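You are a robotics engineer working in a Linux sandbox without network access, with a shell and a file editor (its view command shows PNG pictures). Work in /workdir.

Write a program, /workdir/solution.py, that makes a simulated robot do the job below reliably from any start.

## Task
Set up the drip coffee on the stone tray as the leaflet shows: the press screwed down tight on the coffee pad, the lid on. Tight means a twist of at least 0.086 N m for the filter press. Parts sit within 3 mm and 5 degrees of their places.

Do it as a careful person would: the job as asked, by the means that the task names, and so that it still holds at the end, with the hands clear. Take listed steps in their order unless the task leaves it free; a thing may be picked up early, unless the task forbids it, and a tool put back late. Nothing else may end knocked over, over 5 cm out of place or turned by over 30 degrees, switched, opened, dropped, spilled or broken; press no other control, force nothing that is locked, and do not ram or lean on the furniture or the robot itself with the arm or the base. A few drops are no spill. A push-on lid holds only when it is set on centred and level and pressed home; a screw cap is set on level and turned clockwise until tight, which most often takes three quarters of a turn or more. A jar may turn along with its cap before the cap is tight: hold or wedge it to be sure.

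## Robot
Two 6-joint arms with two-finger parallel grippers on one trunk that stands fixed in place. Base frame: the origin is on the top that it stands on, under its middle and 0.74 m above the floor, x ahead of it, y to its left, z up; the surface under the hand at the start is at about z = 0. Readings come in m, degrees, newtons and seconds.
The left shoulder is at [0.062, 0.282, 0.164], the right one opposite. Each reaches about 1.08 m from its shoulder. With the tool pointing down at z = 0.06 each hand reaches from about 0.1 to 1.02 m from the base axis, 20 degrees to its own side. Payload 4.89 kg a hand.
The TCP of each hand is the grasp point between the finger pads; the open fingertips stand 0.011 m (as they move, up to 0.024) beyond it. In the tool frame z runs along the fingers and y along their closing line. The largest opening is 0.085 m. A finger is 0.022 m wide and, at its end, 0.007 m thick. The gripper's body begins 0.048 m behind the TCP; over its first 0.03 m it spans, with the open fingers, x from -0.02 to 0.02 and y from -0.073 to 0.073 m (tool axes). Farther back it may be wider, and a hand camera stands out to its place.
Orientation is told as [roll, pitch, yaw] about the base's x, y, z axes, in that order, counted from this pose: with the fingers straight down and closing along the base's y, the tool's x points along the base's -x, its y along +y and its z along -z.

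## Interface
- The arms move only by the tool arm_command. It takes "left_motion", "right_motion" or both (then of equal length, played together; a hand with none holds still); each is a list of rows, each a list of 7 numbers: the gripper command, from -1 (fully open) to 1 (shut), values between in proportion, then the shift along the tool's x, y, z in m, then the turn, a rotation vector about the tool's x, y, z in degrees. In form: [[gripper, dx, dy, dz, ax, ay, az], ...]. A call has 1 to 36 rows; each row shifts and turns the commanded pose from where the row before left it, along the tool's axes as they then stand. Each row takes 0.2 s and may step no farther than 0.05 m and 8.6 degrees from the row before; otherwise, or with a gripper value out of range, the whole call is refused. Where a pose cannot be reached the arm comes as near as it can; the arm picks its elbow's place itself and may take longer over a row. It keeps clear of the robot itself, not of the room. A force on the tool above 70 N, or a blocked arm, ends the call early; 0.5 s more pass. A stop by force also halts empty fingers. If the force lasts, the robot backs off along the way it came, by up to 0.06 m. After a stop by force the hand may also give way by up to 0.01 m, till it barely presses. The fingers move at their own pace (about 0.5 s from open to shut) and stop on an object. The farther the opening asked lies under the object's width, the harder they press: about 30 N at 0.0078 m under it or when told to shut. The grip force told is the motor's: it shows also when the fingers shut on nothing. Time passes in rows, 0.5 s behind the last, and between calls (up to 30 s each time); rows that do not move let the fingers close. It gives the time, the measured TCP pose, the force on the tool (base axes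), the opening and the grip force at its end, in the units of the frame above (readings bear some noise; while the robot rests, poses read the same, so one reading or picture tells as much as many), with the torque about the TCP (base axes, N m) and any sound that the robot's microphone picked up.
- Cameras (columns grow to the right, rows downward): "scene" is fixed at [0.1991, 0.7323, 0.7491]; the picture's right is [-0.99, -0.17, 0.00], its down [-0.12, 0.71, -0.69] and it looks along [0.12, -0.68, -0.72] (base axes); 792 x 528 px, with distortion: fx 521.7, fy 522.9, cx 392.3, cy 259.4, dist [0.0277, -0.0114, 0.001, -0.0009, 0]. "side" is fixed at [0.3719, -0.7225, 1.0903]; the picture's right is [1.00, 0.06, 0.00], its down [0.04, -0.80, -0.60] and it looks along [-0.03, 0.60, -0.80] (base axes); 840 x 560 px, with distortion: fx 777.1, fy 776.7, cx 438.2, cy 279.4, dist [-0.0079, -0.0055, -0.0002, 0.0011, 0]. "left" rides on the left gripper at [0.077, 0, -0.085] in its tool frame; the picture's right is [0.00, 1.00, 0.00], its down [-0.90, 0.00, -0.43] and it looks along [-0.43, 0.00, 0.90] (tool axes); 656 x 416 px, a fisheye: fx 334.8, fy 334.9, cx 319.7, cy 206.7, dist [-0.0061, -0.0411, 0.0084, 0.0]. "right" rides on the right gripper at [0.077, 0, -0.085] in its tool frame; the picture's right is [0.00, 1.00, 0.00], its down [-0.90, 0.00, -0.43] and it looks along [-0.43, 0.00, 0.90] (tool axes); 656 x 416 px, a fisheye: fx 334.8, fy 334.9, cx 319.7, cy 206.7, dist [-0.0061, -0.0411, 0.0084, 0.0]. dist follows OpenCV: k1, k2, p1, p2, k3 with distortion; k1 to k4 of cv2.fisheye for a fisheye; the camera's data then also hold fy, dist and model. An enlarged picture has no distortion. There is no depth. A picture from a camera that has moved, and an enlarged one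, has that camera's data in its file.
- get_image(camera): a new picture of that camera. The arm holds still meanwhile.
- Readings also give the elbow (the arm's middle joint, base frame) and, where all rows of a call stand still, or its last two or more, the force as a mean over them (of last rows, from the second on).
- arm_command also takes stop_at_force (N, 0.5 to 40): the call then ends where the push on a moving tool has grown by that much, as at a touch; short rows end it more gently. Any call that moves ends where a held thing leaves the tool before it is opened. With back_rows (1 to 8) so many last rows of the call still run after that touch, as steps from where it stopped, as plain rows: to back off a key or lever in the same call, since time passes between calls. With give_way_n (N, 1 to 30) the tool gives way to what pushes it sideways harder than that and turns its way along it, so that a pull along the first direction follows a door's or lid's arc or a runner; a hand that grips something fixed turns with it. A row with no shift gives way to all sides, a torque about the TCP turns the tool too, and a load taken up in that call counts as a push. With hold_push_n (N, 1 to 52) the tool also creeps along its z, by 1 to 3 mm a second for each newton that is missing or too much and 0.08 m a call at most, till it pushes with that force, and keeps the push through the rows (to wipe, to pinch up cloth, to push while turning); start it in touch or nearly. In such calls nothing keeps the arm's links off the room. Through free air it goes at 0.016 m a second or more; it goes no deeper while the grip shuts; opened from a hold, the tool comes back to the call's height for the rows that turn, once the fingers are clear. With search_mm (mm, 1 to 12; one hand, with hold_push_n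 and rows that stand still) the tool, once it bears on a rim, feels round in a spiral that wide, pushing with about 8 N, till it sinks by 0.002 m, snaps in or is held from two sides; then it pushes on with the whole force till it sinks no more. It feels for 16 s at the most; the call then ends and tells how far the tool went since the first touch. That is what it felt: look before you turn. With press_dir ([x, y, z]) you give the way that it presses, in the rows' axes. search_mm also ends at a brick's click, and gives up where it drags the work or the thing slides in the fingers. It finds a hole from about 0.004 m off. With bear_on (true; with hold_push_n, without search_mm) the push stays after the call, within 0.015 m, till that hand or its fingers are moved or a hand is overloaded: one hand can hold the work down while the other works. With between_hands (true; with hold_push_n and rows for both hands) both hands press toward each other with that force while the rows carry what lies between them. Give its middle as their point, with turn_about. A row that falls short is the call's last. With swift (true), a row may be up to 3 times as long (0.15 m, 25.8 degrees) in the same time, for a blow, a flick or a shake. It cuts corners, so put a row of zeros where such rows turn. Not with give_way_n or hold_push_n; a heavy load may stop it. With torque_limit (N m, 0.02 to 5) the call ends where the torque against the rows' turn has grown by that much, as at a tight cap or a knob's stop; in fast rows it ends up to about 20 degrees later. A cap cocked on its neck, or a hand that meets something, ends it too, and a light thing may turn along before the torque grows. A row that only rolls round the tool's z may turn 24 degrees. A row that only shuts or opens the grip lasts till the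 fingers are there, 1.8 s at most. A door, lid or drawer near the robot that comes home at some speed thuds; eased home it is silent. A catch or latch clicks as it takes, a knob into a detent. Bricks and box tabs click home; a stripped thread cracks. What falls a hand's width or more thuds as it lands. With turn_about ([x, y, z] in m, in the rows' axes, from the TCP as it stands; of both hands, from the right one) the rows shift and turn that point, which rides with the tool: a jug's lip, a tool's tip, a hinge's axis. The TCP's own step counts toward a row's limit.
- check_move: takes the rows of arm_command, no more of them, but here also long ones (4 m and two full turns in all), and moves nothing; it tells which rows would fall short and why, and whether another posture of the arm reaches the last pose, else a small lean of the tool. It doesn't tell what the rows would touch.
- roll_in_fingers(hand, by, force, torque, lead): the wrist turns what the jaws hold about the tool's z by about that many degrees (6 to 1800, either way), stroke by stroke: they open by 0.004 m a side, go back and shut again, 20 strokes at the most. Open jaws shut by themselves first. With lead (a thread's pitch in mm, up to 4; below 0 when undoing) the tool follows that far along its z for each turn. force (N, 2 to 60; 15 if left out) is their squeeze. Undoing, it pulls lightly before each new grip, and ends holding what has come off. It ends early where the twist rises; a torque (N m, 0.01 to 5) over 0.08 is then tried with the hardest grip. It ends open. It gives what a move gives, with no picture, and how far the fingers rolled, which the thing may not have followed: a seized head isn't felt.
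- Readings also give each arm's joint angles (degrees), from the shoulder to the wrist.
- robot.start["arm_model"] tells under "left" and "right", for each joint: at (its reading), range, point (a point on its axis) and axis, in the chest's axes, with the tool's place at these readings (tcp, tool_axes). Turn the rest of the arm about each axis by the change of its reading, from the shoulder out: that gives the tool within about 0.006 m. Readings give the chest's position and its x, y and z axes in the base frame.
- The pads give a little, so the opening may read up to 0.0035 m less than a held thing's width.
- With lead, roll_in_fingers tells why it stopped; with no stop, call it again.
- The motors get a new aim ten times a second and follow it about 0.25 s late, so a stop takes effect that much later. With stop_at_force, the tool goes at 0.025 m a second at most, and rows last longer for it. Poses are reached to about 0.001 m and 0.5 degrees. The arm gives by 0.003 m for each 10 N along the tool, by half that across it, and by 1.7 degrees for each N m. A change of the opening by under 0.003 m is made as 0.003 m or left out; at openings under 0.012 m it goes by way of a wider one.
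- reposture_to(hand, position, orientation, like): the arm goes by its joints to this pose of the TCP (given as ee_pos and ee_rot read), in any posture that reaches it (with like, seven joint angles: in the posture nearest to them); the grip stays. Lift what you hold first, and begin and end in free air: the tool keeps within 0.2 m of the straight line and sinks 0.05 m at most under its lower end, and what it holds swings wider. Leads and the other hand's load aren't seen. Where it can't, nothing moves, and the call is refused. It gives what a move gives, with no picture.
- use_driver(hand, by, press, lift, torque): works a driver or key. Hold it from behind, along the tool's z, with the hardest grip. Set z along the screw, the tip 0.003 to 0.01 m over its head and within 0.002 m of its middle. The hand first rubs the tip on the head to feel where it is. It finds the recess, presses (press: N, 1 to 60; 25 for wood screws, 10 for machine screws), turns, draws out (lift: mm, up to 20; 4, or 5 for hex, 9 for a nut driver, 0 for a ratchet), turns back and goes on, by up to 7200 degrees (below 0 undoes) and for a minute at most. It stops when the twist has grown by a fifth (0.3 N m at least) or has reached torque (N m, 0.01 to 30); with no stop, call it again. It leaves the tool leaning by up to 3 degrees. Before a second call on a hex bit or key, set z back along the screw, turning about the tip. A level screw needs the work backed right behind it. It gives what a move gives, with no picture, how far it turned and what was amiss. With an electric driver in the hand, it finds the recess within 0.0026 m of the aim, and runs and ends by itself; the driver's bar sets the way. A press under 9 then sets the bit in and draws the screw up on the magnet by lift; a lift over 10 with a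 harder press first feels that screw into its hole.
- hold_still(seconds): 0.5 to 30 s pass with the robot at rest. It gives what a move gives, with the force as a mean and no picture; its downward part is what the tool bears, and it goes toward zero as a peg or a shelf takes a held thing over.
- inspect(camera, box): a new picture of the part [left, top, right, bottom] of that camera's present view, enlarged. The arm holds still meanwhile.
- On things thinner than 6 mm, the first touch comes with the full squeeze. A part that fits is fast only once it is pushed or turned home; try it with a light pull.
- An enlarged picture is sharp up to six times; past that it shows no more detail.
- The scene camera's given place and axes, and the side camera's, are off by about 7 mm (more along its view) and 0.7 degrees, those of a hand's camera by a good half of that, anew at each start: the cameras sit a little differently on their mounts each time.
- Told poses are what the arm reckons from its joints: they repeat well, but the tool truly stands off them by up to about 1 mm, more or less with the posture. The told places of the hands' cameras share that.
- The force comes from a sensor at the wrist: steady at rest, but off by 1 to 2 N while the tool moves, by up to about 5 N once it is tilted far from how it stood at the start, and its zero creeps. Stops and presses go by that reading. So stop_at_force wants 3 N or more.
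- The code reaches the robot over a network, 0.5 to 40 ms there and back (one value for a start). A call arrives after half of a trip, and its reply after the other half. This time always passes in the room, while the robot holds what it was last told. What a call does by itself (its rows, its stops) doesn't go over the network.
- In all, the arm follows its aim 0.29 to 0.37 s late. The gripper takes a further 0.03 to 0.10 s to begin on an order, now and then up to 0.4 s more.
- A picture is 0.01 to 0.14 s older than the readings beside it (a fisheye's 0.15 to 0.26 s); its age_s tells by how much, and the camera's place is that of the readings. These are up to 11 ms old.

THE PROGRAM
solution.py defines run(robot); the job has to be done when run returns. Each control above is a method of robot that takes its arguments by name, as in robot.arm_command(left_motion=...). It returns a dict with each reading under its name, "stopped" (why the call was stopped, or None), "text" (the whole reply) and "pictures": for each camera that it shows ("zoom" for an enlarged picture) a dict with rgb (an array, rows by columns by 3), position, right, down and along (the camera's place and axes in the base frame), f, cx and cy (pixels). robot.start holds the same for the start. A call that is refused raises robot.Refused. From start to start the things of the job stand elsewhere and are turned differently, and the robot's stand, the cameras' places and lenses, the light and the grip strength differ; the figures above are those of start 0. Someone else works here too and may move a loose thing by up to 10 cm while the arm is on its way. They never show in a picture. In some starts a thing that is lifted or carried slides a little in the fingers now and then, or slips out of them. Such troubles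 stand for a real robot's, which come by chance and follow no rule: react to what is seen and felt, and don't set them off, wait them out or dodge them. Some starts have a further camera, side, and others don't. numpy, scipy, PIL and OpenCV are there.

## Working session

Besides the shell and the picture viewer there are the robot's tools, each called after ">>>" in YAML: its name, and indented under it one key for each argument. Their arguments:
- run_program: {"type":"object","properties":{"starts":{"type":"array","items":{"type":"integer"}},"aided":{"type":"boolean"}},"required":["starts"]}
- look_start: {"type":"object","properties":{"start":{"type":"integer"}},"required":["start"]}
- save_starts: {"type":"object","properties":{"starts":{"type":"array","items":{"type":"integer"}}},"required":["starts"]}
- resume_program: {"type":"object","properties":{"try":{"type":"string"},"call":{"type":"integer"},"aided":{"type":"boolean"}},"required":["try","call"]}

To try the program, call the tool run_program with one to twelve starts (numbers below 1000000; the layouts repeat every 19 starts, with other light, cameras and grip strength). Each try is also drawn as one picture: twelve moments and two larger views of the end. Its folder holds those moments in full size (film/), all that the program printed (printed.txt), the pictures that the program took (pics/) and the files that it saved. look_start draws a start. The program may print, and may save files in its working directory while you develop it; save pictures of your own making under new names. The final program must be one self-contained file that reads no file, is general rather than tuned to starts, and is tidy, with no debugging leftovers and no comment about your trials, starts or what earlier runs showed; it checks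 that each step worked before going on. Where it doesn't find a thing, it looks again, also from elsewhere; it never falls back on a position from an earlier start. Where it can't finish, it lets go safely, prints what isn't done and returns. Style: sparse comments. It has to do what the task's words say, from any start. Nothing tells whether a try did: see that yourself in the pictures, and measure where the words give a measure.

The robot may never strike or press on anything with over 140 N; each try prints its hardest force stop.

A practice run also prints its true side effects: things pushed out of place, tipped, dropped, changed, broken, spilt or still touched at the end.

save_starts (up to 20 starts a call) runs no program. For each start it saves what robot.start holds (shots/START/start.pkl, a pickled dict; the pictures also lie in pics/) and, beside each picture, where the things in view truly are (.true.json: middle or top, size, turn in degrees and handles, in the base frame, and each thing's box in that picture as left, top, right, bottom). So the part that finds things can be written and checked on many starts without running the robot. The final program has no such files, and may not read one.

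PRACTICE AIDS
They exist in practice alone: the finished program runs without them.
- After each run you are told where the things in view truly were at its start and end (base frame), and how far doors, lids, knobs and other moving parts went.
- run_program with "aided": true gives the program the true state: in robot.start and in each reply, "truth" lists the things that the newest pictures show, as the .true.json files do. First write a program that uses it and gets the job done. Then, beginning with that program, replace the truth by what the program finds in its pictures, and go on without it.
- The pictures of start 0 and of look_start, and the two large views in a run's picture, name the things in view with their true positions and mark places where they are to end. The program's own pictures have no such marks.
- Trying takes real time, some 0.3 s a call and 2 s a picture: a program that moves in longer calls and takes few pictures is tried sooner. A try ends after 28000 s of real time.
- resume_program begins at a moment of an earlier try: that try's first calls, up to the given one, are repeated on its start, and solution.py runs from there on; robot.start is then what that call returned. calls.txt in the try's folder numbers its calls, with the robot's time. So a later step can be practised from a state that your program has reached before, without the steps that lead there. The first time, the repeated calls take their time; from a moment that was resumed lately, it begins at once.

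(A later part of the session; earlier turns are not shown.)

```bash
cd /workdir && cat dev/p3_vision.py dev/debug.py dev/data.py dev/show.py dev/build.sh
```

```text
# ---------------------------------------------------------------- pictures

def camera_frame(shot):
    axes = np.stack([shot['right'], shot['down'], shot['along']], 1)
    return frame(Rotation.from_matrix(axes).as_matrix(), shot['position'])


def bend(lens, angle):
    """Distance from the picture's centre, in focal lengths, of a ray at this angle."""
    if 'dist' not in lens:
        return np.tan(np.minimum(angle, 1.5))
    angle = np.minimum(angle, 1.3)
    return angle * np.polyval([*lens['dist'][::-1], 1], angle ** 2)


def to_pixels(lens, points):
    radius = np.maximum(np.hypot(points[..., 0], points[..., 1]), 1e-9)
    scale = bend(lens, np.arctan2(radius, points[..., 2])) / radius
    return points[..., :2] * scale[..., None] * [lens['f'], lens.get('fy', lens['f'])] + [lens['cx'], lens['cy']]


def to_rays(lens, pixels):
    flat = (pixels - [lens['cx'], lens['cy']]) / [lens['f'], lens.get('fy', lens['f'])]
    radius = np.maximum(np.linalg.norm(flat, axis=1), 1e-9)
    angles = np.linspace(0, 1.3, 2000)
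    angle = np.interp(radius, bend(lens, angles), angles)
    return np.c_[flat * (np.sin(angle) / radius)[:, None], np.cos(angle)]


def edge_points(image, blur):
    """Sub-pixel edge points and their normals."""
    smooth = cv2.GaussianBlur(np.sqrt(image + 8), (0, 0), blur)
    gx, gy = cv2.Scharr(smooth, -1, 1, 0) / 32, cv2.Scharr(smooth, -1, 0, 1) / 32
    xx, xy, yy = (gx * gx).sum(2), (gx * gy).sum(2), (gy * gy).sum(2)
    strength = np.sqrt((xx + yy + np.hypot(xx - yy, 2 * xy)) / 2)
    angle = np.arctan2(*(cv2.GaussianBlur(v, (0, 0), 1.2) for v in (2 * xy, xx - yy))) / 2
    nx, ny = np.cos(angle), np.sin(angle)
    rows, columns = np.indices(strength.shape, dtype=np.float32)
    behind, before, after, beyond = (cv2.remap(strength, columns + s * nx, rows + s * ny, cv2.INTER_CUBIC,
                                               borderMode=cv2.BORDER_REPLICATE) for s in (-2.2, -1, 1, 2.2))
    foot = np.minimum(behind, beyond)
    sharp = strength - 1.7 * foot > 2.5 * np.percentile(strength, 35) + 0.008
    ridge = sharp & (strength > before) & (strength >= after)
    offset = (after - before)[ridge] / (2 * (2 * strength - before - after)[ridge])
    normals = np.c_[nx[ridge], ny[ridge]].astype(float)
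    return np.c_[columns[ridge], rows[ridge]] + offset[:, None] * normals, normals


class View:
    """A hand camera's picture, with its edges as rays in the camera's frame."""

    def __init__(self, shot, tool, mount, seat):
        self.lens, self.tool, self.mount, self.seat = shot, tool, mount, seat
        self.image = shot['rgb'].astype(np.float32)
        pixels, normals = edge_points(self.image, 0.7 if 'dist' in shot else 1.1)
        self.rays = to_rays(shot, pixels)
        across = np.cross(self.rays, to_rays(shot, pixels + normals[:, ::-1] * [0.5, -0.5]))
        self.across = across / (np.linalg.norm(across, axis=1, keepdims=True) + 1e-15)

    @property
    def camera(self):
        return self.tool @ self.mount @ self.seat

    def pixels(self, points):
        return to_pixels(self.lens, apply(inverse(self.camera), points))

    def colours(self, points):
        """The colour at each point; NaN outside the picture."""
        spots = self.pixels(points)
        where = [spots[..., 1].ravel(), spots[..., 0].ravel()]
        channels = [map_coordinates(self.image[..., c], where, order=1, cval=np.nan) for c in range(3)]
        return np.stack(channels, -1).reshape(*spots.shape[:-1], 3)

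    def on_level(self, pose, height, which=slice(None)):
        """Edges cast on a level of the pose's frame: points, and normals scaled by foreshortening."""
        camera = inverse(pose) @ self.camera
        rays = self.rays[which] @ camera[:3, :3].T
        reach = (height - camera[2, 3]) / np.minimum(rays[:, 2], -0.05)
        return camera[:2, 3] + rays[:, :2] * reach[:, None], self.across[which] @ camera[:2, :3].T


# ---------------------------------------------------------------- round things

SECTORS = 72


def misfit(view, pose, circle, which=slice(None)):
    """Per edge: its distance from the circle across the line of sight, how parallel it runs, its sector."""
    points, normals = view.on_level(pose, circle[1], which)
    radius, scale = np.linalg.norm(points, axis=1) + 1e-9, np.linalg.norm(normals, axis=1) + 1e-9
    sector = (np.arctan2(points[:, 1], points[:, 0]) / (2 * np.pi) % 1 * SECTORS).astype(int) % SECTORS
    return (radius - circle[0]) * scale, np.abs((points * normals).sum(1)) / (radius * scale), sector


def nearest_edges(view, pose, circle, reach, among):
    """The best edge within reach in each sector of the circle."""
    distance, parallel, sector = misfit(view, pose, circle, among)
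    good = np.flatnonzero((np.abs(distance) < reach) & (parallel > 0.97))
    good = good[np.argsort(np.abs(distance[good]))]
    return among[good[np.unique(sector[good], return_index=True)[1]]]


def edges_round(view, pose, circle, margin):
    points = view.on_level(pose, circle[1])[0]
    return np.flatnonzero(np.abs(np.linalg.norm(points, axis=1) - circle[0]) < margin)


def centres(views, pose, circles, span, cell):
    """Likely places in the pose's plane, best first: each edge votes for the circles' centre."""
    bins = np.arange(-span - cell / 2, span + cell, cell)
    votes = np.zeros((len(bins) - 1,) * 2, np.float32)
    for view, (radius, height) in product(views, circles):
        points, normals = view.on_level(pose, height)
        normals *= radius / (np.linalg.norm(normals, axis=1, keepdims=True) + 1e-9)
        votes += np.histogram2d(*np.r_[points + normals, points - normals].T, bins=[bins, bins])[0]
    votes = cv2.GaussianBlur(votes, (0, 0), 1) - cv2.GaussianBlur(votes, (0, 0), 3)
    peaks = np.argwhere((votes == cv2.dilate(votes, np.ones((5, 5)))) & (votes > 0))
    for peak in peaks[np.argsort(-votes[tuple(peaks.T)])]:
        yield pose @ shift(*(bins[peak] + cell / 2))


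def settle(views, pose, circles, slack, grain):
    """Fits the circles to the edges. slack: how far x, y, z (m) and the two tilts (degrees) may be off.

    Returns the pose and, per view, the share of each circle that the edges bear out."""
    slack = np.array([*slack, 0], float)
    pairs = [(view, circle, edges_round(view, pose, circle, 0.012)) for view in views for circle in circles]
    state = np.zeros(6)
    for reach in grain * np.array([6, 4, 2.5, 1.5, 1]):
        at = stepped(pose, state * slack)
        chosen = [(view, circle, nearest_edges(view, at, circle, reach, among)) for view, circle, among in pairs]

        def errors(trial):
            at = stepped(pose, trial * slack)
            return np.concatenate([misfit(view, at, circle, which)[0] for view, circle, which in chosen]) / reach

        for _ in range(2):
            error = errors(state)
            slope = np.stack([errors(state + 0.01 * unit) - error if free else 0 * error
                              for unit, free in zip(np.eye(6), slack)], 1) * 100
            weighted = slope.T / (1 + 6 * error ** 2)
            state -= np.linalg.solve(weighted @ slope + np.eye(6), weighted @ error + state)
    pose = stepped(pose, state * slack)
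    shares = [len(nearest_edges(view, pose, circle, grain, among)) / SECTORS for view, circle, among in pairs]
    return pose, np.reshape(shares, (len(views), -1))


def locate(view, part, guess, span, lifts=(0,), tilts=(0,)):
    """The part's pose in a close picture, and the share of its circles that the edges bear out.

    It may stand span to the side of the guess, and be lifted or tilted by about the amounts given."""
    top = shift(z=part.circles[0, 1])
    best = guess, 0
    for lift, tilt in product(lifts, tilts):
        for x, y, _ in ring(tilt, 0, 6 if tilt else 1):
            level = guess @ shift(z=lift) @ top @ turn(x, y) @ inverse(top)
            for start in islice(centres([view], level, part.circles, span, MM), 1 if tilt else 2):
                pose, shares = settle([view], start, part.circles, [0.005, 0.005, 0.002, 2, 2], 0.3 * MM)
                mark = shares.mean() - tilt / 200
                best = (pose, mark) if mark > best[1] else best
    return best


def levelled(part, pose):
    """Takes a tilt of a few degrees for noise."""
    if tilt_of(pose) > 3:
        return pose
    height = part.circles[0, 1]
    return upright(*(apply(pose, [0, 0, height]) - [0, 0, height]), yaw_of(pose))


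def ring(radius, height, count=16):
    angles = np.arange(count) * 2 * np.pi / count
    return np.c_[radius * np.cos(angles), radius * np.sin(angles), np.full(count, height)]


def outline(part, margin=0.0):
    radius = part.radius + margin
    return np.r_[ring(radius, 0), ring(radius, part.height)]


def turned_to_match(views, part, pose, within=90):
    """The pose turned about its axis so that the part's dark features lie where the views show them."""
    yaws = np.arange(-within - 9, within + 9.1, 0.5)
    points = np.array([apply(turn(z=yaw), part.dark) for yaw in yaws])
    darkness = []
    for view in views:
        light = np.log(view.colours(apply(pose, points)).mean(-1) + 10)
        if part is CHAMBER:
            eye = apply(inverse(pose), view.camera[:3, 3])
            to_rim = (eye - points) * (part.height - points[..., 2:]) / (eye[2] - points[..., 2:])
            radii = [np.linalg.norm((points + t * to_rim)[..., :2], axis=-1) for t in (0.5, 1)]
            light[np.minimum(*radii) < part.radius + MM] = np.nan
        if np.isfinite(light).any():
            dark, plain = np.nanpercentile(light, [1, 60])
            darkness.append(np.clip(1.5 - 2 * (light - dark) / max(plain - dark, 0.2), 0, 1))
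    if not darkness:
        return None
    darkness = np.concatenate(darkness, 1)
    score = np.nansum(darkness, 1) / (np.isfinite(darkness).sum(1) + 0.5)
    best = 18 + np.argmax(gaussian_filter1d(score, 5)[18:-18])
    return pose @ turn(z=yaws[best]) if score[best] > 0.55 else None


def mount_from(sightings):
    """Where the camera really sits, from views of the tray's ring; also the ring's place and the misfit."""
    seen = [apply(inverse(view.tool @ view.mount) @ pose, [0, 0, TRAY.height]) for view, pose in sightings]

    def misses(state):
        mount = stepped(np.eye(4), state[:6])
        places = [apply(view.tool @ mount, point) for (view, _), point in zip(sightings, seen)]
        return (np.array(places) - [*state[6:], TRAY.height]) / MM

    def errors(state):
        return np.r_[(misses(state) * [1, 1, 0.5]).ravel(), state[:3] * 30, state[3:6] * 0.3]

    state = least_squares(errors, [0] * 6 + list(sightings[0][1][:2, 3]), x_scale='jac').x
    return stepped(np.eye(4), state[:6]), state[6:], np.abs(misses(state)).max() * MM


# ---------------------------------------------------------------- the table from above

def tints(view, points):
    """Brightness, redness and blueness at the points, as logarithms, against the table's."""
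    table = np.array(list(product(np.arange(0.1, 0.45, 0.02), np.arange(-0.4, 0.5, 0.02), [0])))
    ratio = np.log((view.colours(points) + 5) / (np.nanmedian(view.colours(table), 0) + 5))
    return ratio @ np.array([[0, 1, 0], [1, -1, 0], [0, -1, 1]]).T


def find_leaflet(views):
    """The pose of the middle of the leaflet's foot, with x pointing under it, or None."""
    depth, width, height = LEAFLET_SIZE
    slope = np.array([depth, 0, height]) / np.hypot(depth, height)
    along, up = np.linspace(-0.45, 0.45, 8) * width, np.linspace(0.02, 0.12, 4)

    def border(inset):
        foot = [inset * (slope if inset > 0 else np.array([1, 0, 0])) + [0, y, 0] for y in along]
        return foot + [s * slope + [0, side * (width / 2 - inset), 0] for s in up for side in (1, -1)]

    best, spans = np.array([0.55, 0, 0]), np.array([0.25, 0.5, 20])
    for counts, inset in (((26, 34, 7), 0.025), ((9, 9, 9), 0.01), ((9, 9, 9), 0.004)):
        trials = best + np.array(list(product(*(np.linspace(-1, 1, n) for n in counts)))) * spans
        poses = np.array([upright(x, y, 0, yaw) for x, y, yaw in trials])
        points = np.einsum('nij,skj->nski', poses[:, :3, :3], [border(inset), border(-inset)])
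        seen = np.array([tints(view, points + poses[:, None, None, :3, 3]) for view in views])
        paper = np.where(seen[..., 0] > -0.5, np.clip(seen[..., 2] / 0.1, 0, 1), np.nan)
        score = np.nan_to_num(paper[:, :, 0] - paper[:, :, 1]).mean(2).sum(0)
        best, spans = trials[np.argmax(score)], 2.5 * spans / np.array(counts)
    return upright(best[0], best[1], 0, best[2]) if score.max() > 0.3 else None


def find_parts(views, parts, is_free):
    """Where the parts stand on the table, as far as the views tell."""
    sightings = []
    for part in parts:
        spots = filter(is_free, centres(views, upright(0.3, 0.05), part.circles, 0.65, 2 * MM))
        for spot in islice(spots, 10):
            marks = []
            for view in views:
                pose, shares = settle([view], spot, part.circles, [2 * MM, 2 * MM, 0, 0, 0], 0.9 * MM)
                tint = np.median(tints(view, apply(pose, ring(*part.patch))), 0)
                odd = np.nan_to_num(np.linalg.norm((tint - part.tint) / [0.7, 0.1, 0.12]), nan=9)
                marks.append((shares.mean() + shares.max()) / 2 / (1 + odd ** 2 / 3))
            sightings.append((np.mean(sorted(marks)[-2:]), part, spot))
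    found = {}
    for mark, part, spot in sorted(sightings, key=lambda sighting: -sighting[0]):
        if mark > 0.2 and part not in found and all(
                apart(spot, at) > part.radius + other.radius - 0.005 for other, at in found.items()):
            found[part] = spot
    find_parts.sightings = sightings
    return found


# ================= dev only =================
import pickle as _pk, time as _time, traceback as _tb, warnings as _w
np.set_printoptions(precision=4,suppress=True,linewidth=200)
_NAMES=dict(zip(STACK,['stone tray','warming bowl','coffee glass','filter plate','filter chamber','coffee pad','filter press','filter lid']))
_S=dict(truth={},t=0,n=0,log=None,rec=[],pic=0)
def _log(*a):
    print(f"[{_S['n']:3d} {_S['t']:6.1f}]",*a,file=_S['log'],flush=True)
def _p(P): return 'None' if P is None else '(%.1f %.1f %.1f y%.1f t%.1f)'%(*(P[:3,3]*1000),yaw_of(P),tilt_of(P))
def _true(part):
    t=_S['truth'].get(_NAMES[part])
    return '' if not t else 'true(%.0f %.0f %.0f y%.0f t%s)'%(t['centre'][0]*1000,t['centre'][1]*1000,t['foot_top_z'][0]*1000,t['yaw'],t.get('tilt'))
class _Robot:
    def __init__(s,r): s._r=r; s.start=r.start; s.Refused=r.Refused
    def __getattr__(s,n):
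        f=getattr(s._r,n)
        def g(**k):
            _S['n']+=1; o=f(**k); _S['t']=o.get('time_s',_S['t'])
            for t in o.get('truth') or []: _S['truth'][t['name']]=t
            if n in('get_image','inspect'): _S['pic']=_S['n']
            if o.get('stopped'): _log('   STOP',o['stopped'][:110],[o[h+'_wrist_force'] for h in SIDE if h+'_motion' in k])
            if n=='check_move' and 'fall short' in o['text']: _log('   check:',o['text'][:200].replace('\n',' '))
            for w in('click','crack','thud','snap'):
                if w in o.get('text',''): _log('   SOUND',[l for l in o['text'].split('\n') if w in l])
            if n=='hold_still' and k['seconds']>=1: _log('   rest',[(o[h+'_torque'][2],o[h+'_wrist_force'],o[h+'_ee_pos'][2],o[h+'_ee_rot'][2]) for h in SIDE])
            return o
        return g
def _dump(v): return dict(pic=v.pic,tool=v.tool,mount=v.mount.copy(),seat=v.seat,lens={k:x for k,x in v.lens.items() if k!='rgb'})
_pic=Rig.picture
def _picture(s,h,pts=None):
    v=_pic(s,h,pts); v.pic=_S['pic']; _S['view']=v; return v
Rig.picture=_picture
_look=Job.look
def _lookd(s,hand,part,guess,*a,**k):
    _S['shares']=[]; t0=_time.process_time(); r=_look(s,hand,part,guess,*a,**k); import sys
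    who=sys._getframe(1).f_code.co_name
    _S['rec'].append(dict(kind=who,part=part.name,view=_dump(_S['view']),guess=guess,pose=r,truth=dict(_S['truth']),opening=s.rig.opening(hand)))
    _log(f"look {who} #{_S['pic']}",hand[0],part.name,_p(r),_S['shares'],_true(part),'guess',_p(guess),'cpu%.1f'%(_time.process_time()-t0)); return r
Job.look=_lookd
_loc=locate
def locate(*a,**k):
    r=_loc(*a,**k); _S.setdefault('shares',[]).append(round(float(r[1]),2)); return r
_mf=mount_from
def mount_from(s):
    r=_mf(s); _log('mount',step_between(np.eye(4),r[0]),r[1],'miss %.2f'%(r[2]*1000),len(s),_true(TRAY)); return r
_sp=Job.spot_parts
def _spot(s,views,parts):
    r=_sp(s,views,parts); _S['rec'].append(dict(kind='survey',views=[_dump(v) for v in views],parts=[p.name for p in parts],truth=dict(_S['truth']),leaflet=s.room.leaflet))
    _log('spot',len(views),'views; leaflet',_p(s.room.leaflet))
    for p in parts: _log('    ',p.name,_p(s.places[p]) if p in r else None,_true(p))
    return r
Job.spot_parts=_spot
def _trace(cls,name,fmt=lambda s,a,r:''):
    f=getattr(cls,name)
    def g(s,*a,**k):
        t0=_time.process_time()
        try: r=f(s,*a,**k)
        except Trouble as e: _log(name,'TROUBLE',e); raise
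        m=fmt(s,a,r)
        if m is not None: _log(name,m,'cpu%.1f'%(_time.process_time()-t0))
        return r
    setattr(cls,name,g)
_trace(Job,'fault',lambda s,a,r:f'{a[0].name} {r:.2f} target {_p(s.target(a[0]))}')
_trace(Job,'grasps',lambda s,a,r:f'{a[0].name} {len(r)} '+(f'{r[0][0]} {_p(r[0][2]@DOWN)}' if r else ''))
_trace(Job,'holds',lambda s,a,r:f'{len(r)} '+(f'{r[0][0]} z={r[0][1][:3,2]} x={r[0][1][:3,0]} low {r[0][2]}' if r else ''))
_trace(Job,'check_tray',lambda s,a,r:_p(s.places[TRAY])+_true(TRAY))
for _n in('search','recover','put_aside','pick_up','set_down','screw_press'): _trace(Job,_n)
_trace(Planner,'bring',lambda s,a,r:None if r else f'no way {a[0]} {_p(a[1]@DOWN)}')
_trace(Rig,'grip',lambda s,a,r:f'{a[0][0]} {a[1]:.4f} -> {r:.4f} F{s.read(a[0],"grip_force")} f{s.read(a[0],"wrist_force")}' if a[1]<r-0.002 else None)
_run=run
def run(robot):
    _S['log']=open('log.txt','w')
    for t in robot.start.get('truth') or []: _S['truth'][t['name']]=t
    try: _run(_Robot(robot))
    except Exception: _log(_tb.format_exc()); print(_tb.format_exc()[-900:])
    _log('end cpu',_time.process_time()); _pk.dump(_S['rec'],open('rec.pkl','wb'))
# offline helpers
import json,glob,os,sys
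exec(open('/workdir/dev/p1_geom.py').read()); exec(open('/workdir/dev/p0_parts.py').read()); exec(open('/workdir/dev/p3_vision.py').read())
NAMES=dict(zip(STACK,['stone tray','warming bowl','coffee glass','filter plate','filter chamber','coffee pad','filter press','filter lid']))
np.set_printoptions(precision=4,suppress=True,linewidth=160)
def load_shot(png):
    j=json.load(open(png[:-4]+'.json')); j['rgb']=cv2.imread(png)[...,::-1].copy(); return j
def load_run(d):
    log=[json.loads(l) for l in open(d+'/log.jsonl')]
    pics=[p for p in sorted(glob.glob(d+'/pics/*.png')) if not os.path.basename(p).startswith('000_')]
    mount={h:np.eye(4) for h in SIDE}; out=[]
    for l,p in zip(log,pics):
        v=View(load_shot(p),np.array(l['tool']),mount[l['hand']]); v.tag,v.hand,v.truth,v.file=l['tag'],l['hand'],l['truth'],p; out.append(v)
    return out,mount
def edge_img(v,s=1):
    im=cv2.resize(v.lens['rgb'][...,::-1],None,fx=s,fy=s,interpolation=cv2.INTER_CUBIC).copy()
    p=np.round((to_pixels(v.lens,v.rays)+0.5)*s-0.5).astype(int); p=np.clip(p,0,np.array(im.shape[1::-1])-1)
    im[p[:,1],p[:,0]]=(0,0,255); return im
def grid(ims,cols,out):
    H=max(i.shape[0] for i in ims); W=max(i.shape[1] for i in ims)
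    ims=[np.pad(i,((0,H-i.shape[0]),(0,W-i.shape[1]),(0,0))) for i in ims]
    while len(ims)%cols: ims.append(ims[0]*0)
    cv2.imwrite(out,np.vstack([np.hstack(ims[i:i+cols]) for i in range(0,len(ims),cols)]))
import pickle
PART={p.name:p for p in STACK}
def rec_view(run,d):
    f=glob.glob(f"{run}/pics/{d['pic']:03d}_*.png")[0]
    v=View(dict(d['lens'],rgb=cv2.imread(f)[...,::-1].copy()),d['tool'],d['mount'],d['seat']); v.pic=d['pic']; return v
def recs(run): return pickle.load(open(run+'/rec.pkl','rb'))
def overlay(v,part,poses,edges=True,label=''):
    im=edge_img(v) if edges else v.lens['rgb'][...,::-1].copy()
    for pose,col in zip(poses,[(0,255,0),(255,0,0),(0,255,255)]):
        if pose is None: continue
        for c in part.circles:
            for q in v.pixels(apply(pose,ring(*c,72))): cv2.circle(im,tuple(int(x) for x in np.round(q*8)),9,col,-1,cv2.LINE_AA,3)
        if len(part.dark):
            for q in v.pixels(apply(pose,part.dark)): cv2.circle(im,tuple(int(x) for x in np.round(q*8)),14,col,-1,cv2.LINE_AA,3)
    cv2.putText(im,label,(5,18),0,0.6,(255,0,255),2); return im
exec(open('/workdir/dev/data.py').read())
# show.py run pic pic ... [-e]
run=glob.glob(f'/workdir/runs/{sys.argv[1]}*')[0]; want=[int(a) for a in sys.argv[2:] if a.isdigit()]
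ims=[overlay(rec_view(run,r['view']),PART[r['part']],[r['pose']],'-e' in sys.argv,f"{r['view']['pic']} {r['kind']} {r['part']}") for r in recs(run) if 'view' in r and r['view']['pic'] in want]
grid(ims,min(3,len(ims)),'/workdir/v/a.png')
#!/bin/sh
# build.sh [dev]
cd /workdir/dev
python3 - "$@" <<'P'
import sys
parts=[open(f).read().strip('\n') for f in ('p1_geom.py','p0_parts.py','p3_vision.py','p2_rig.py','p4_job.py')]
s='\n\n\n'.join(parts)+'\n'
for extra in sys.argv[1:]: s+=open(extra+'.py').read()
open('../solution.py','w').write(s); compile(s,'s','exec'); print(len(s.split('\n')),'lines')
P
```

```bash
cd /workdir && cat dev/p2_rig.py
```

```text
# ---------------------------------------------------------------- moving

class Trouble(Exception):
    """A step went wrong in a way that another attempt may mend."""


class Slipped(Trouble):
    pass


class Lost(Trouble):
    pass


def line(a, b):
    return lambda t: blend(a, b, t)


def swing(hand, a, b):
    """The way from a to b on which all joints turn evenly, or None."""
    start, end = joints_for(hand, a), joints_for(hand, b)
    if start is None or end is None:
        return None
    return lambda t: posture(hand, start + (end - start) * t)[0]


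def strides(leg, stride, twist):
    probe = [leg(t) for t in np.linspace(0, 1, 13)]
    steps = np.array([step_between(a, b) for a, b in zip(probe, probe[1:])])
    return 12 * max(np.linalg.norm(steps[:, :3], axis=1).max() / stride,
                    np.linalg.norm(steps[:, 3:], axis=1).max() / twist)


def spaced(leg, stride, twist, easing=1):
    """Poses along a leg, no more than stride and twist apart, with shorter steps at its ends."""
    length = strides(leg, stride, twist)
    for rows in count(1):
        index = np.arange(1, rows + 1)
        pace = np.minimum(1, np.minimum(index, index[::-1]) / easing)
        if pace.sum() >= length:
            return [leg(t) for t in np.cumsum(pace) / pace.sum()]


class Rig:
    """The robot's controls, in terms of tool poses."""

    def __init__(self, robot):
        self.robot = robot
        self.readings = robot.start
        self.offset = {hand: np.eye(4) for hand in SIDE}
        self.mount = {hand: np.eye(4) for hand in SIDE}
        self.seat = {hand: inverse(self.pose(hand)) @ camera_frame(robot.start['pictures'][hand]) for hand in SIDE}
        self.aim = {hand: self.pose(hand) for hand in SIDE}
        self.jaws = {hand: OPEN for hand in SIDE}

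    def read(self, hand, what):
        return np.array(self.readings[f'{hand}_{what}'])

    def pose(self, hand):
        rotation = Rotation.from_euler('xyz', self.read(hand, 'ee_rot'), degrees=True)
        return self.offset[hand] @ frame(rotation.as_matrix(), self.read(hand, 'ee_pos')) @ DOWN

    def opening(self, hand):
        return float(self.read(hand, 'gripper_width'))

    def rest(self, seconds=0.5):
        self.readings = self.robot.hold_still(seconds=seconds)

    def rows(self, hand, poses):
        grip = float(np.clip(1 - 2 * self.jaws[hand] / OPEN, -1, 1))
        poses = [self.aim[hand], *poses]
        return [[grip, *step_between(a, b).tolist()] for a, b in zip(poses, poses[1:])]

    def send(self, hand, poses, in_touch=False, **options):
        """Plays the poses; returns why the robot stopped early, or None."""
        for i in range(0, len(poses), 36):
            part = poses[i:i + 36]
            try:
                self.readings = self.robot.arm_command(**{f'{hand}_motion': self.rows(hand, part)}, **options)
            except self.robot.Refused as refusal:
                raise Trouble(f'the {hand} arm refused: {refusal}') from None
            stop, reached = self.readings['stopped'], self.pose(hand)
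            if not stop and np.linalg.norm(reached[:3, 3] - part[-1][:3, 3]) > 0.008:
                stop = 'it fell short'
            self.aim[hand] = reached if stop else blend(part[-1], reached, 0 if in_touch else 0.4)
            if stop and 'left the tool' in stop:
                raise Slipped(f'the part slipped out of the {hand} hand')
            if stop:
                return stop
        return None

    def travel(self, hand, legs, pace=1.0):
        for leg in legs:
            if strides(leg, 0.0003, 0.15) > 1:
                stop = self.send(hand, spaced(leg, 0.04 * pace, 7.2, easing=3))
                if stop:
                    raise Trouble(f'the {hand} arm stopped: {stop}')

    def go(self, hand, pose, pace=0.5):
        self.travel(hand, [line(self.aim[hand], pose)], pace)

    def feel(self, hand, pose, force=4, stride=0.005, in_touch=False):
        """Moves straight to the pose until it touches something; tells whether it did."""
        poses = spaced(line(self.aim[hand], pose), stride, 3)
        return self.send(hand, poses, in_touch, stop_at_force=force) is not None

    def grip(self, hand, opening):
        if abs(opening - self.jaws[hand]) > 0.001:
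            self.jaws[hand] = opening
            self.send(hand, [self.aim[hand]], in_touch=True)
        return self.opening(hand)

    def allows(self, hand, legs):
        """Asks the robot whether the arm can follow the legs without meeting the robot itself."""
        poses = [pose for leg in legs for pose in spaced(leg, 0.12, 25)]
        try:
            reply = self.robot.check_move(**{f'{hand}_motion': self.rows(hand, poses[:36])})
        except self.robot.Refused:
            return False
        return 'fall short' not in reply['text']

    def balls(self, hand):
        joints = np.delete(self.read(hand, 'joint angles'), 2)
        return np.r_[moved_balls(self.pose(hand), hand_balls(self.opening(hand))), posture(hand, joints)[1]]

    def picture(self, hand, points=None):
        """The hand camera's view: all of it, or enlarged round the given points."""
        self.rest()
        tool = self.pose(hand)
        if points is None:
            shot = self.robot.get_image(camera=hand)['pictures'][hand]
        else:
            lens = self.robot.start['pictures'][hand]
            spots = to_pixels(lens, apply(inverse(tool @ self.mount[hand] @ self.seat[hand]), points))
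            size = lens['rgb'].shape[1::-1]
            low = np.clip(spots.min(0), 0, np.subtract(size, 60))
            high = np.clip(spots.max(0), low + 60, size)
            shot = self.robot.inspect(camera=hand, box=[int(v) for v in (*low, *high)])['pictures']['zoom']
        seat = inverse(tool) @ self.offset[hand] @ camera_frame(shot)
        return View(shot, tool, self.mount[hand], seat)


# ---------------------------------------------------------------- keeping clear

CRUISE = 0.1  # on its way the hand and its load stay above all that stands on the table
FENCE = 0.72


def block_distance(points, pose, length, width, height, radius=0.0):
    """Distance to an upright block with rounded corners."""
    x, y, z = apply(inverse(pose), points).T
    beside = np.hypot(np.maximum(np.abs(x) - length / 2, 0), np.maximum(np.abs(y) - width / 2, 0)) - radius
    return np.hypot(np.maximum(beside, 0), np.maximum(z - height, 0))


class Room:
    """Where things are, as last seen."""

    def __init__(self):
        self.leaflet = None
        self.places = {}

    def gap(self, balls, without=()):
        points = balls[:, :3]
        gaps = [np.maximum(FENCE - points[:, 1], points[:, 2] - 0.42)]
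        if self.leaflet is None:
            gaps.append(np.maximum(0.42 + 0.7 * points[:, 2] - points[:, 0], points[:, 2] - LEAFLET_SIZE[2]))
        else:
            depth, _, height = LEAFLET_SIZE
            x, _, z = apply(inverse(self.leaflet), points).T
            block = block_distance(points, self.leaflet @ shift(x=depth / 2), *LEAFLET_SIZE)
            gaps.append(np.maximum(block, (z * depth - x * height) / np.hypot(depth, height)) - 0.005)
            gaps.append(self.leaflet[0, 3] + depth + 0.02 - points[:, 0])
        for part, pose in self.places.items():
            if part not in without:
                gaps.append(block_distance(points, pose, 0, 0, part.height, part.radius))
                if part is TRAY:
                    gaps.append(block_distance(points, pose, *TRAY_SIZE))
                if part is CHAMBER:
                    gaps.append(block_distance(points, pose, 0.068, 0, 0.045, 0.007))
        return float((np.min(gaps, 0) - balls[:, 3]).min())

    def could_stand(self, spot):
        """Whether a part can be at this spot at all."""
        point = np.array([[*spot[:2, 3], 0.02, 0.01]])
        return spot[0, 3] > -0.15 and ball_gap(point, np.r_[BASES, MAST]) > 0 and self.gap(point, STACK) > 0


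class Planner:
    """Finds and follows clear ways for the arms."""

    def __init__(self, rig, room):
        self.rig, self.room = rig, room
        self.load = {hand: None for hand in SIDE}
        self.parked = {hand: arm_balls(hand, posture(hand, PARKED)[0], OPEN) for hand in SIDE}

    def clearance(self, hand, pose, opening, load=None, without=(), floor=0.0, other_arm=None):
        """The least gap between the arm, with its load, and all else; negative if the pose can't be had."""
        joints = joints_for(hand, pose)
        if joints is None or (joints < JOINT_LOW).any() or (joints > JOINT_HIGH).any():
            return -1.0
        links, tool = posture(hand, joints)[1], hand_balls(opening)
        if load:
            tool = np.r_[tool, np.c_[apply(load[1], outline(load[0])), np.zeros(32)]]
        outer = np.r_[links[14:], moved_balls(pose, tool)]
        if (outer[:, 2] - outer[:, 3]).min() < floor:
            return -1.0
        if other_arm is None:
            other_arm = self.parked[OTHER[hand]]
        balls = np.r_[links[:14], outer]
        return min(self.room.gap(balls, without), ball_gap(balls, MAST), ball_gap(balls, other_arm) - 0.005,
                   ball_gap(outer, np.r_[BASES, links[:7]]) - 0.005)

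    def ways(self, hand, goal):
        """Candidate ways to the goal, the plainest first, each as legs with their least height."""
        start = self.rig.aim[hand]
        if strides(line(start, goal), 0.1, 40) < 1:
            yield [(line(start, goal), 0)]
        for via in [[], *([posture(hand, joints)[0]] for joints in DRAWN_IN)]:
            for height in (0, 0.15, 0.18, 0.21, 0.25, 0.3, 0.36, 0.44):
                stops = [raised(start, height), *via, raised(goal, height)]
                swings = [(swing(hand, a, b), CRUISE) for a, b in zip(stops, stops[1:])]
                if all(leg for leg, _ in swings):
                    yield [(line(start, stops[0]), 0), *swings, (line(stops[-1], goal), 0)]

    def bring(self, hand, goal, *onward):
        """Takes the hand to the goal if there is a clear way and it can go on from there; tells whether."""
        rig, load = self.rig, self.load[hand]
        opening, other_arm = rig.opening(hand), rig.balls(OTHER[hand])

        def gap(pose, floor=0.0):
            return self.clearance(hand, pose, opening, load, (), floor, other_arm)

        ends = [(pose[:3, 3], gap(pose) - 0.002) for pose in (rig.aim[hand], goal)]
        if ends[1][1] < -0.002:
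            return False
        ends[0] = (ends[0][0], max(ends[0][1], -0.03))

        def is_clear(pose, floor):
            needed = min(0.02, *(least + 0.1 * np.linalg.norm(pose[:3, 3] - end) for end, least in ends))
            return gap(pose, floor) >= needed

        clear_ways = (way for way in self.ways(hand, goal)
                      if all(is_clear(pose, floor) for leg, floor in way for pose in spaced(leg, 0.025, 10)))
        for way in islice(clear_ways, 3):
            legs = [leg for leg, _ in way]
            if rig.allows(hand, legs + [line(a, b) for a, b in zip((goal, *onward), onward)]):
                rig.travel(hand, legs, 0.6 if load else 1.0)
                return True
        return False

    def park(self, hand):
        goal = posture(hand, PARKED)[0]
        if strides(line(self.rig.aim[hand], goal), 0.02, 5) > 1 and not self.bring(hand, goal):
            raise Trouble(f'the {hand} arm has no clear way back')

    def effort(self, hand, pose):
        """A cost for going to this pose, which also counts a stretched arm and a change of hands."""
        joints, now = joints_for(hand, pose), joints_for(hand, self.rig.aim[hand])
        change = 0 if now is None else np.linalg.norm(joints - now)
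        return change / 100 + max(0, 45 - joints[2]) / 10 + max(0, abs(joints[5]) - 140) / 20

    def work_at(self, hand, *poses):
        """Like bring, with the other arm out of the way first."""
        self.park(OTHER[hand])
        return self.bring(hand, *poses)
```

```bash
cd /workdir && cat dev/p4_job.py
```

```text
# ---------------------------------------------------------------- the job

VANTAGES = [(0.3, 0.32, -90), (0.38, 0.36, 0), (0.38, 0.06, 0), (0.3, 0.06, -90)]
RING_VIEWS = [(-110, 0, 0.215), (-60, 28, 0.25), (-30, 0, 0.3), (40, 0, 0.215), (60, 28, 0.25), (110, 0, 0.215),
              (0, 25, 0.3), (150, 0, 0.25), (0, -15, 0.3), (-150, 0, 0.25), (75, 0, 0.3), (-75, 0, 0.3)]
SEEN = 0.3  # least share of a part's edges for it to count as seen
TIGHT = 0.2  # N m
PITCH = MM


def base_of(part):
    """The part that this one is centred on."""
    return STACK[min(STACK.index(part) - 1, STACK.index(CHAMBER))]


def grasp_on(part, side=1, lean=0):
    """The tool's pose in the part's frame, before any turn about the part's axis."""
    reach, height = part.pinch
    tips = shift(0, side * reach, height) @ DOWN @ turn(x=side * part.roll) @ turn(y=lean)
    return tips @ shift(z=-fingertip(part.jaws[2]))


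def yaws_for(part):
    return (0, 180) if len(part.dark) else range(0, 360, 15)


def straight_on(hand, point):
    """The tool's yaw above this point with the last joint in the middle of its range."""
    x, y = (point[:2] - SHOULDER[:2] * [1, SIDE[hand]])
    return np.degrees(np.arctan2(y, x) + SIDE[hand] * np.arcsin(min(1, ASIDE / np.hypot(x, y))))


class Job:
    def __init__(self, robot):
        self.rig, self.room = Rig(robot), Room()
        self.planner = Planner(self.rig, self.room)
        self.places = self.room.places
        self.stacked = [TRAY]
        self.hand = 'left'

    # -------- looking

    def overlook(self, hand, vantages, height=0.45):
        views = []
        for x, y, yaw in vantages:
            if self.planner.work_at(hand, looking_at((x, y, 0), yaw, CAMERA_SLANT, height)):
                self.hand = hand
                views.append(self.rig.picture(hand))
        return views

    def survey(self, attempt):
        """Views of the whole table, from a little elsewhere with each attempt."""
        dx, dy, turned = [(0, 0, 0), (-0.09, 0.07, 25), (0.04, -0.08, -30)][attempt % 3]
        views = []
        for hand in (self.hand, OTHER[self.hand]):
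            side = SIDE[hand]
            views += self.overlook(hand, [(x + dx, 0.05 + side * (y + dy), side * (yaw + turned))
                                          for x, y, yaw in VANTAGES])
        return views

    def spot_parts(self, views, parts):
        """Notes where the views show those parts; returns the ones found."""
        def is_free(spot):
            return self.room.could_stand(spot) and all(
                apart(spot, at) > other.radius + 0.015 for other, at in self.places.items() if other not in parts)

        found = find_parts(views, parts, is_free) if views else {}
        for part, pose in found.items():
            turned = turned_to_match(views, part, pose) if len(part.dark) else None
            self.places[part] = pose if turned is None else turned
        return found

    def get_bearings(self):
        for hand in SIDE:
            self.rig.go(hand, raised(self.rig.aim[hand], 0.38), 1)
        views = []
        for attempt in range(3):
            views += self.survey(attempt)
            self.room.leaflet = find_leaflet(views) if views else None
            if self.room.leaflet is not None and TRAY in self.spot_parts(views, STACK):
                break
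        else:
            raise Trouble('the tray or the leaflet was not found')
        first = self.hand
        self.calibrate(first)
        ring_at = self.places[TRAY]
        self.calibrate(OTHER[first])
        if apart(ring_at, self.places[TRAY]) < 0.003:
            self.rig.offset[self.hand] = shift(*(ring_at - self.places[TRAY])[:3, 3])
            self.rig.aim[self.hand] = self.rig.pose(self.hand)
            self.places[TRAY] = ring_at
        self.spot_parts(views, STACK[1:])

    def calibrate(self, hand):
        """Finds how the hand's camera really sits by looking at the tray's ring from all round."""
        for _ in range(4):
            tray, sightings = self.places[TRAY], []
            centre = apply(tray, [0, 0, TRAY.height])
            for yaw, pitch, distance in RING_VIEWS:
                pose = looking_at(centre, straight_on(hand, centre) + yaw, pitch, distance, 22)
                if len(sightings) < 6 and self.planner.work_at(hand, pose):
                    self.hand = hand
                    view = self.rig.picture(hand, apply(tray, outline(TRAY, 0.02)))
                    seen, share = locate(view, TRAY, tray, 0.025, np.arange(-0.018, 0.019, 0.003))
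                    if share < 0.7:
                        self.search(TRAY)
                        break
                    sightings.append((view, seen))
            if len(sightings) >= 4:
                mount, centre, miss = mount_from(sightings)
                if miss < 1.5 * MM:
                    self.rig.mount[hand][:] = mount
                    self.places[TRAY] = upright(*centre, 0, yaw_of(tray))
                    return
        raise Trouble(f'the {hand} camera could not be checked against the tray')

    def search(self, part):
        """Looks for a part that is not where it was: first round that place, then all over the table."""
        loose = [other for other in STACK if other not in self.stacked or other is part]
        if part in self.places:
            x, y = self.places[part][:2, 3]
            ahead = straight_on(self.hand, self.places[part][:3, 3])
            near = [(x + 0.05, y, ahead), (x - 0.04, y + 0.06, ahead + 70), (x - 0.04, y - 0.06, ahead - 70)]
            views = self.overlook(self.hand, near, 0.4)
            nearby = [other for other in loose if apart(self.places.get(other, shift(x, y)), shift(x, y)) < 0.2]
            if part in self.spot_parts(views, nearby):
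                return
        for attempt in range(1, 4):
            if part in self.spot_parts(self.survey(attempt), loose):
                return
        raise Lost(f'the {part.name} was not found')

    def look(self, hand, part, guess, span=0.012):
        """The part's pose from a close picture, or None if it isn't seen near the guess."""
        view = self.rig.picture(hand, apply(guess, outline(part, span + 0.003)))
        pose, share = locate(view, part, guess, span)
        if share < 0.85:
            pose, share = max((pose, share), locate(view, part, guess, span, (0, -0.005, 0.005), (0, 7, 14)),
                              key=lambda fit: fit[1])
        if share < SEEN:
            return None
        turned = turned_to_match([view], part, pose) if part in (CHAMBER, PRESS) else None
        return pose if turned is None else turned

    def look_down(self, hand, part, slant=25):
        """Goes above a part of the stack and measures it anew."""
        top = apply(self.places[part], [0, 0, part.height])
        top[2] = max(top[2], self.stack_top())
        yaw = yaw_of(self.rig.aim[hand] @ DOWN) if self.rig.aim[hand][2, 3] < 0.45 else straight_on(hand, top)
        for turned in (0, 45, -45, 90, -90, 135, -135):
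            if self.planner.bring(hand, looking_at(top, yaw + turned, 0, 0.17, slant)):
                pose = self.look(hand, part, self.places[part])
                if pose is not None:
                    self.places[part] = levelled(part, pose)
                    return self.places[part]
        return None

    def stack_top(self):
        return max(part.seat + part.height for part in self.stacked)

    def check_tray(self):
        """Measures from above how the tray is turned."""
        x, y = self.places[TRAY][:2, 3]
        for hand, turned in product((self.hand, OTHER[self.hand]), (0, 60, -60)):
            views = self.overlook(hand, [(x, y, straight_on(hand, np.array([x, y])) + turned)], 0.5)
            pose = turned_to_match(views, TRAY, self.places[TRAY])
            if pose is not None:
                self.places[TRAY] = pose
                return
        raise Trouble("the tray's edges were not seen")

    # -------- picking and placing

    def target(self, part):
        """Where the part belongs: on the one below it, drawn a little toward the tray's axis."""
        base, tray = self.places[base_of(part)], self.places[TRAY]
        nudge = (tray - base)[:2, 3] / 2 if base_of(part) is not CHAMBER else np.zeros(2)
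        nudge *= min(1, 0.6 * MM / (np.linalg.norm(nudge) + 1e-9))
        return upright(*(base[:2, 3] + nudge), base[2, 3] + part.seat - base_of(part).seat, yaw_of(tray))

    def over(self, part, target, held):
        """The tool's poses for setting a part down: aside for a look, above the target, and down."""
        down = target @ inverse(held)
        above = shift(z=max(self.stack_top() - target[2, 3], 0) + 0.012) @ down
        aside = shift(*(0.7 * (target[:3, 3] - apply(down, CAMERA_AT))[:2]), 0.008) @ above
        if part is PAD:
            tips = apply(down, [[x, 0, fingertip(part.jaws[2])] for x in (0.011, -0.011)])
            down = shift(z=max(0, self.stack_top() + 1.5 * MM - tips[:, 2].min())) @ down
        return raised(aside, above[2, 3]), raised(above, down[2, 3] + 0.015), down

    def placings(self, hand, part, held, target):
        """The turns about the target's axis with which the hand can set the part down, best first."""
        options = []
        for yaw in yaws_for(part) if part is CHAMBER else range(0, 360, 20):
            aside, above, down = self.over(part, target @ turn(z=yaw), held)
            gap = min(self.planner.clearance(hand, down, part.jaws[3], without=[part, *self.stacked[1:]]),
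                      *(self.planner.clearance(hand, pose, part.jaws[2], (part, held), [part, *self.stacked])
                        for pose in (aside, above)))
            if gap > 0:
                options.append((self.planner.effort(hand, down) - 300 * min(gap, 0.02), yaw))
        return [yaw for _, yaw in sorted(options)]

    def grasps(self, part):
        """The ways to take the part, best first, as hand, pose above it and pose on it."""
        options, place = [], self.places[part]
        for leans in ((0,), (12, -12), (25, -25)):
            for hand, side, lean in product(SIDE, (1, -1) if part.pinch[0] else (1,), leans):
                grasp = grasp_on(part, side, lean)
                cost = abs(lean) / 4 + (hand != self.hand)
                cost += 0 if self.placings(hand, part, inverse(grasp), self.target(part)) else 30
                for yaw in yaws_for(part):
                    on = place @ turn(z=yaw) @ grasp
                    above = raised(shift(z=part.height - part.pinch[1] + 0.04) @ on, CRUISE + 0.03)
                    without = [part, *self.stacked[1:]] if apart(place, self.places[TRAY]) < 0.015 else [part]
                    gap = min(self.planner.clearance(hand, pose, part.jaws[0], without=without)
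                              for pose in (on, blend(on, above, 0.4), above))
                    if gap > 0:
                        options.append((cost + self.planner.effort(hand, above) - 400 * min(gap, 0.015),
                                        hand, above, on))
            options.sort(key=lambda option: option[0])
            if len(options) > 3 and options[3][0] < 0:
                break
        return [option[1:] for option in options]

    def approach(self, part):
        """Brings a hand above the part and makes sure that the part is there."""
        looked_from = None
        for _ in range(6):
            if part not in self.places:
                self.search(part)
            for hand, above, on in self.grasps(part)[:40]:
                if self.planner.work_at(hand, above, on):
                    break
            else:
                raise Trouble(f'no hand can get at the {part.name}')
            self.hand = hand
            self.rig.grip(hand, part.jaws[0])
            if looked_from is not None and strides(line(looked_from, above), 0.015, 20) < 1:
                return hand, above, on
            pose = self.look(hand, part, self.places[part], 0.016)
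            if pose is None:
                self.search(part)
            else:
                self.places[part] = levelled(part, pose)
            looked_from = None if pose is None else above
        raise Trouble(f'the {part.name} was not seen from close by')

    def pick_up(self, part):
        rig = self.rig
        hand, above, on = self.approach(part)
        grasp = inverse(self.places[part]) @ on
        if rig.feel(hand, on) and rig.pose(hand)[2, 3] > on[2, 3] + 1.5 * MM:
            raise Trouble(f'the fingers met something on their way to the {part.name}')
        pose = self.look(hand, part, self.places[part], 0.006)
        if pose is None or apart(levelled(part, pose), self.places[part]) > 0.005:
            raise Trouble(f'the {part.name} is not between the fingers')
        self.places[part] = shift(*(levelled(part, pose) - self.places[part])[:2, 3]) @ self.places[part]
        rig.go(hand, self.places[part] @ grasp, 0.1)
        if abs(rig.grip(hand, part.jaws[1]) - part.jaws[2]) > min(0.004, 0.8 * part.jaws[2]):
            raise Trouble(f'the fingers did not close on the {part.name}')
        self.planner.load[hand] = part, inverse(rig.pose(hand)) @ self.places[part]
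        lift = max(CRUISE, self.places[part][2, 3] + 0.05) - self.places[part][2, 3] + 0.005
        if rig.feel(hand, shift(z=0.02) @ rig.aim[hand], 10):
            raise Trouble(f'the {part.name} did not come free')
        rig.go(hand, shift(z=lift - 0.02) @ rig.aim[hand], 0.3)
        self.check_load(hand)
        del self.places[part]
        return hand

    def check_load(self, hand):
        """Measures how the part sits in the fingers."""
        part, held = self.planner.load[hand]
        pose = self.look(hand, part, self.rig.pose(hand) @ held, 0.01)
        if pose is None:
            raise Slipped(f'the {part.name} is no longer seen in the {hand} hand')
        self.planner.load[hand] = part, inverse(self.rig.pose(hand)) @ pose
        return self.planner.load[hand][1]

    def set_down(self, hand, target=None):
        """Puts the load on the stack, or else on the given target."""
        rig, planner = self.rig, self.planner
        part, held = planner.load[hand]
        on_stack = target is None
        target = self.target(part) if on_stack else target
        for yaw in self.placings(hand, part, held, target):
            if planner.work_at(hand, *self.over(part, target @ turn(z=yaw), held)):
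                break
        else:
            return False
        if on_stack:
            base = base_of(part)
            pose = self.look(hand, base, self.places[base])
            if pose is None:
                raise Trouble(f'the {base.name} is not where it was')
            self.places[base] = levelled(base, pose)
            target = self.target(part)
        target = target @ turn(z=yaw)
        for _ in range(4):
            above = self.over(part, target, held)[1]
            rig.go(hand, above, 0.3)
            held = self.check_load(hand)
            _, better, down = self.over(part, target, held)
            if strides(line(above, better), 0.003, 3) > 1:
                continue
            rig.go(hand, better, 0.1)
            rig.feel(hand, shift(z=0.003) @ down) or rig.feel(hand, shift(z=-MM) @ down, 3, MM, True)
            if rig.pose(hand)[2, 3] < down[2, 3] + 2.5 * MM:
                break
        else:
            raise Trouble(f'the {part.name} does not go down into its place')
        self.places[part], planner.load[hand] = target, None
        rig.grip(hand, part.jaws[3])
        rig.go(hand, shift(z=part.height - part.pinch[1] + 0.03) @ rig.aim[hand], 0.25)
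        return True

    def put_aside(self, hand):
        """Sets the load on a free spot of the table that both hands can reach."""
        spots = product(np.arange(0.22, 0.5, 0.03), np.arange(-0.3, 0.31, 0.03))
        room = {spot: self.room.gap(np.array([[*spot, 0.01, 0]])) for spot in spots}
        for spot in sorted(room, key=lambda spot: abs(spot[1]) / 10 - min(room[spot], 0.11))[:8]:
            if self.set_down(hand, upright(*spot)):
                return
        raise Trouble('there is no free spot on the table')

    def fault(self, part):
        """How far the part is from its place, as a share of what the task allows."""
        pose, target = self.places[part], self.target(part)
        faults = [apart(pose, target) / 0.003, abs(pose[2, 3] - target[2, 3]) / 0.003, tilt_of(pose) / 5]
        if part is CHAMBER:
            faults.append(abs(wrap(yaw_of(pose) - yaw_of(target), 180)) / 5)
        return max(faults)

    def recover(self):
        """Empties the hands without dropping anything, and lifts them."""
        for hand in SIDE:
            if self.planner.load[hand] is None and self.rig.aim[hand][2, 2] < -0.5:
                self.rig.grip(hand, min(OPEN, self.rig.opening(hand) + 0.012))
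            self.rig.feel(hand, raised(self.rig.aim[hand], 0.25), 15)
            if self.planner.load[hand]:
                self.put_aside(hand)

    def add(self, part):
        for attempt in range(7):
            try:
                if part is CHAMBER:
                    self.check_tray()
                hand = self.pick_up(part)
                if not self.set_down(hand):
                    self.put_aside(hand)
                    continue
                self.stacked.append(part)
                pose = self.look_down(hand, part, 5 if part in (PAD, PRESS) else 25)
                if pose is not None and self.fault(part) < (0.9 if part in (PAD, PRESS, LID) or attempt > 2 else 0.6):
                    return
                self.stacked.remove(part)
            except Slipped as trouble:
                print(trouble)
                for hand, load in self.planner.load.items():
                    if load:
                        self.places[part] = upright(*(self.rig.pose(hand) @ load[1])[:2, 3])
                        self.planner.load[hand] = None
                self.recover()
            except Lost:
                raise
            except Trouble as trouble:
                print(trouble)
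                self.recover()
        raise Trouble(f'the {part.name} could not be put in its place')

    # -------- screwing

    def holds(self):
        """Ways to hold the chamber from the side, best first, with the turning hand's lowest yaw."""
        options, yaws = [], np.arange(-180, 180, 15)
        inside = [PLATE, CHAMBER, PAD, PRESS]
        for holder in SIDE:
            turner = OTHER[holder]
            tools = [upright(*self.places[PRESS][:3, 3], yaw) @ grasp_on(PRESS) for yaw in yaws]
            alone = [self.planner.clearance(turner, tool, 0.034, without=inside) for tool in tools]
            sweep = [arm_balls(turner, tool, 0.034)[8:] if gap > 0 else None for tool, gap in zip(tools, alone)]
            for end, aside, dip, camera in product((0, 180), range(-27, 28, 9), (0, 8, 16), (1, -1)):
                hold = (self.places[CHAMBER] @ shift(z=0.04) @ turn(z=end + aside) @ DOWN
                        @ turn(y=camera * (90 - dip)) @ shift(z=-0.007))
                gap = min(self.planner.clearance(holder, hold @ shift(z=-back), OPEN, without=inside)
                          for back in (0, 0.07))
                if gap > 0:
                    balls = arm_balls(holder, hold, 0.06)
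                    gaps = [-1 if arm is None else min(free, ball_gap(balls, arm)) for arm, free in zip(sweep, alone)]
                    windows = [np.roll(gaps, -i)[:13].min() for i in range(len(yaws))]
                    gap = min(gap, max(windows))
                    if gap > 0:
                        options.append((abs(aside) / 20 - 400 * min(gap, 0.02), holder, hold, yaws[np.argmax(windows)]))
        return [option[1:] for option in sorted(options, key=lambda option: option[0])]

    def screw_press(self):
        """One hand holds the chamber, which would otherwise turn along, and the other turns the press."""
        rig = self.rig
        for holder, hold, low in self.holds():
            if self.planner.work_at(holder, hold @ shift(z=-0.07), hold):
                break
        else:
            raise Trouble('no hand can hold the chamber')
        turner = self.hand = OTHER[holder]
        rig.grip(holder, OPEN)
        try:
            if rig.feel(holder, hold):
                raise Trouble('the fingers met something on their way to the chamber')
            if abs(rig.grip(holder, 0.05) - CHAMBER.jaws[2]) > 0.004:
                raise Trouble('the fingers did not close on the chamber')
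            if self.look_down(turner, PRESS, 5) is None:
                raise Trouble('the press was not seen in the chamber')
            self.turn_press(turner, low)
        finally:
            rig.grip(holder, OPEN)
            rig.go(holder, rig.aim[holder] @ shift(z=-0.07), 0.25)
        self.planner.park(turner)
        self.planner.park(holder)

    def turn_press(self, hand, low):
        rig, press = self.rig, self.places[PRESS]
        turned, twist, yaw = 0, 0, low + (yaw_of(press) - low) % 180

        def at(yaw, sunk):
            return upright(*press[:2, 3], press[2, 3] - sunk, yaw) @ grasp_on(PRESS)

        if not self.planner.bring(hand, at(yaw, -0.045), at(yaw, 0)):
            raise Trouble('no hand can get at the press')
        try:
            rig.grip(hand, 0.034)
            rig.feel(hand, at(yaw, 0))
            while twist < TIGHT:
                if turned > 7 * 360:
                    raise Trouble('the press turns without getting tight')
                rig.rest(1)
                zero = rig.read(hand, 'torque')[2]
                if abs(rig.grip(hand, 0) - PRESS.jaws[2]) > 0.003:
                    raise Trouble("the fingers did not close on the press's wing")
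                twist = 0
                while twist < TIGHT and yaw > low + 1:
                    stroke = min(yaw - low, 3 if twist > 0.05 else 180)
                    steps = np.linspace(0, stroke, 2 + int(stroke / 5.01))[1:]
                    poses = [at(yaw - step, MM + PITCH * min(3, (turned + step) / 360)) for step in steps]
                    rig.send(hand, poses, True, torque_limit=0.1)
                    done = (yaw - yaw_of(rig.aim[hand] @ DOWN) + 45) % 360 - 45
                    yaw, turned = yaw - done, turned + max(done, 3)
                    rig.rest(1)
                    twist = rig.read(hand, 'torque')[2] - zero
                rig.grip(hand, 0.034)
                if twist < TIGHT:
                    sunk = PITCH * min(3, turned / 360)
                    rig.send(hand, [at(yaw + step, sunk) for step in np.linspace(0, 180, 27)[1:]])
                    yaw += 180
        finally:
            rig.grip(hand, 0.034)
            rig.go(hand, shift(z=0.06) @ rig.aim[hand], 0.25)


def run(robot):
    job = Job(robot)
    try:
        job.get_bearings()
        for part in STACK[1:]:
            job.add(part)
            if part is PRESS:
                job.screw_press()
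        print('the drip coffee is set up')
    except Trouble as trouble:
        print(f'{trouble}; not done:', ', '.join(part.name for part in STACK if part not in job.stacked))
    for hand in SIDE:
        job.planner.park(hand)
```

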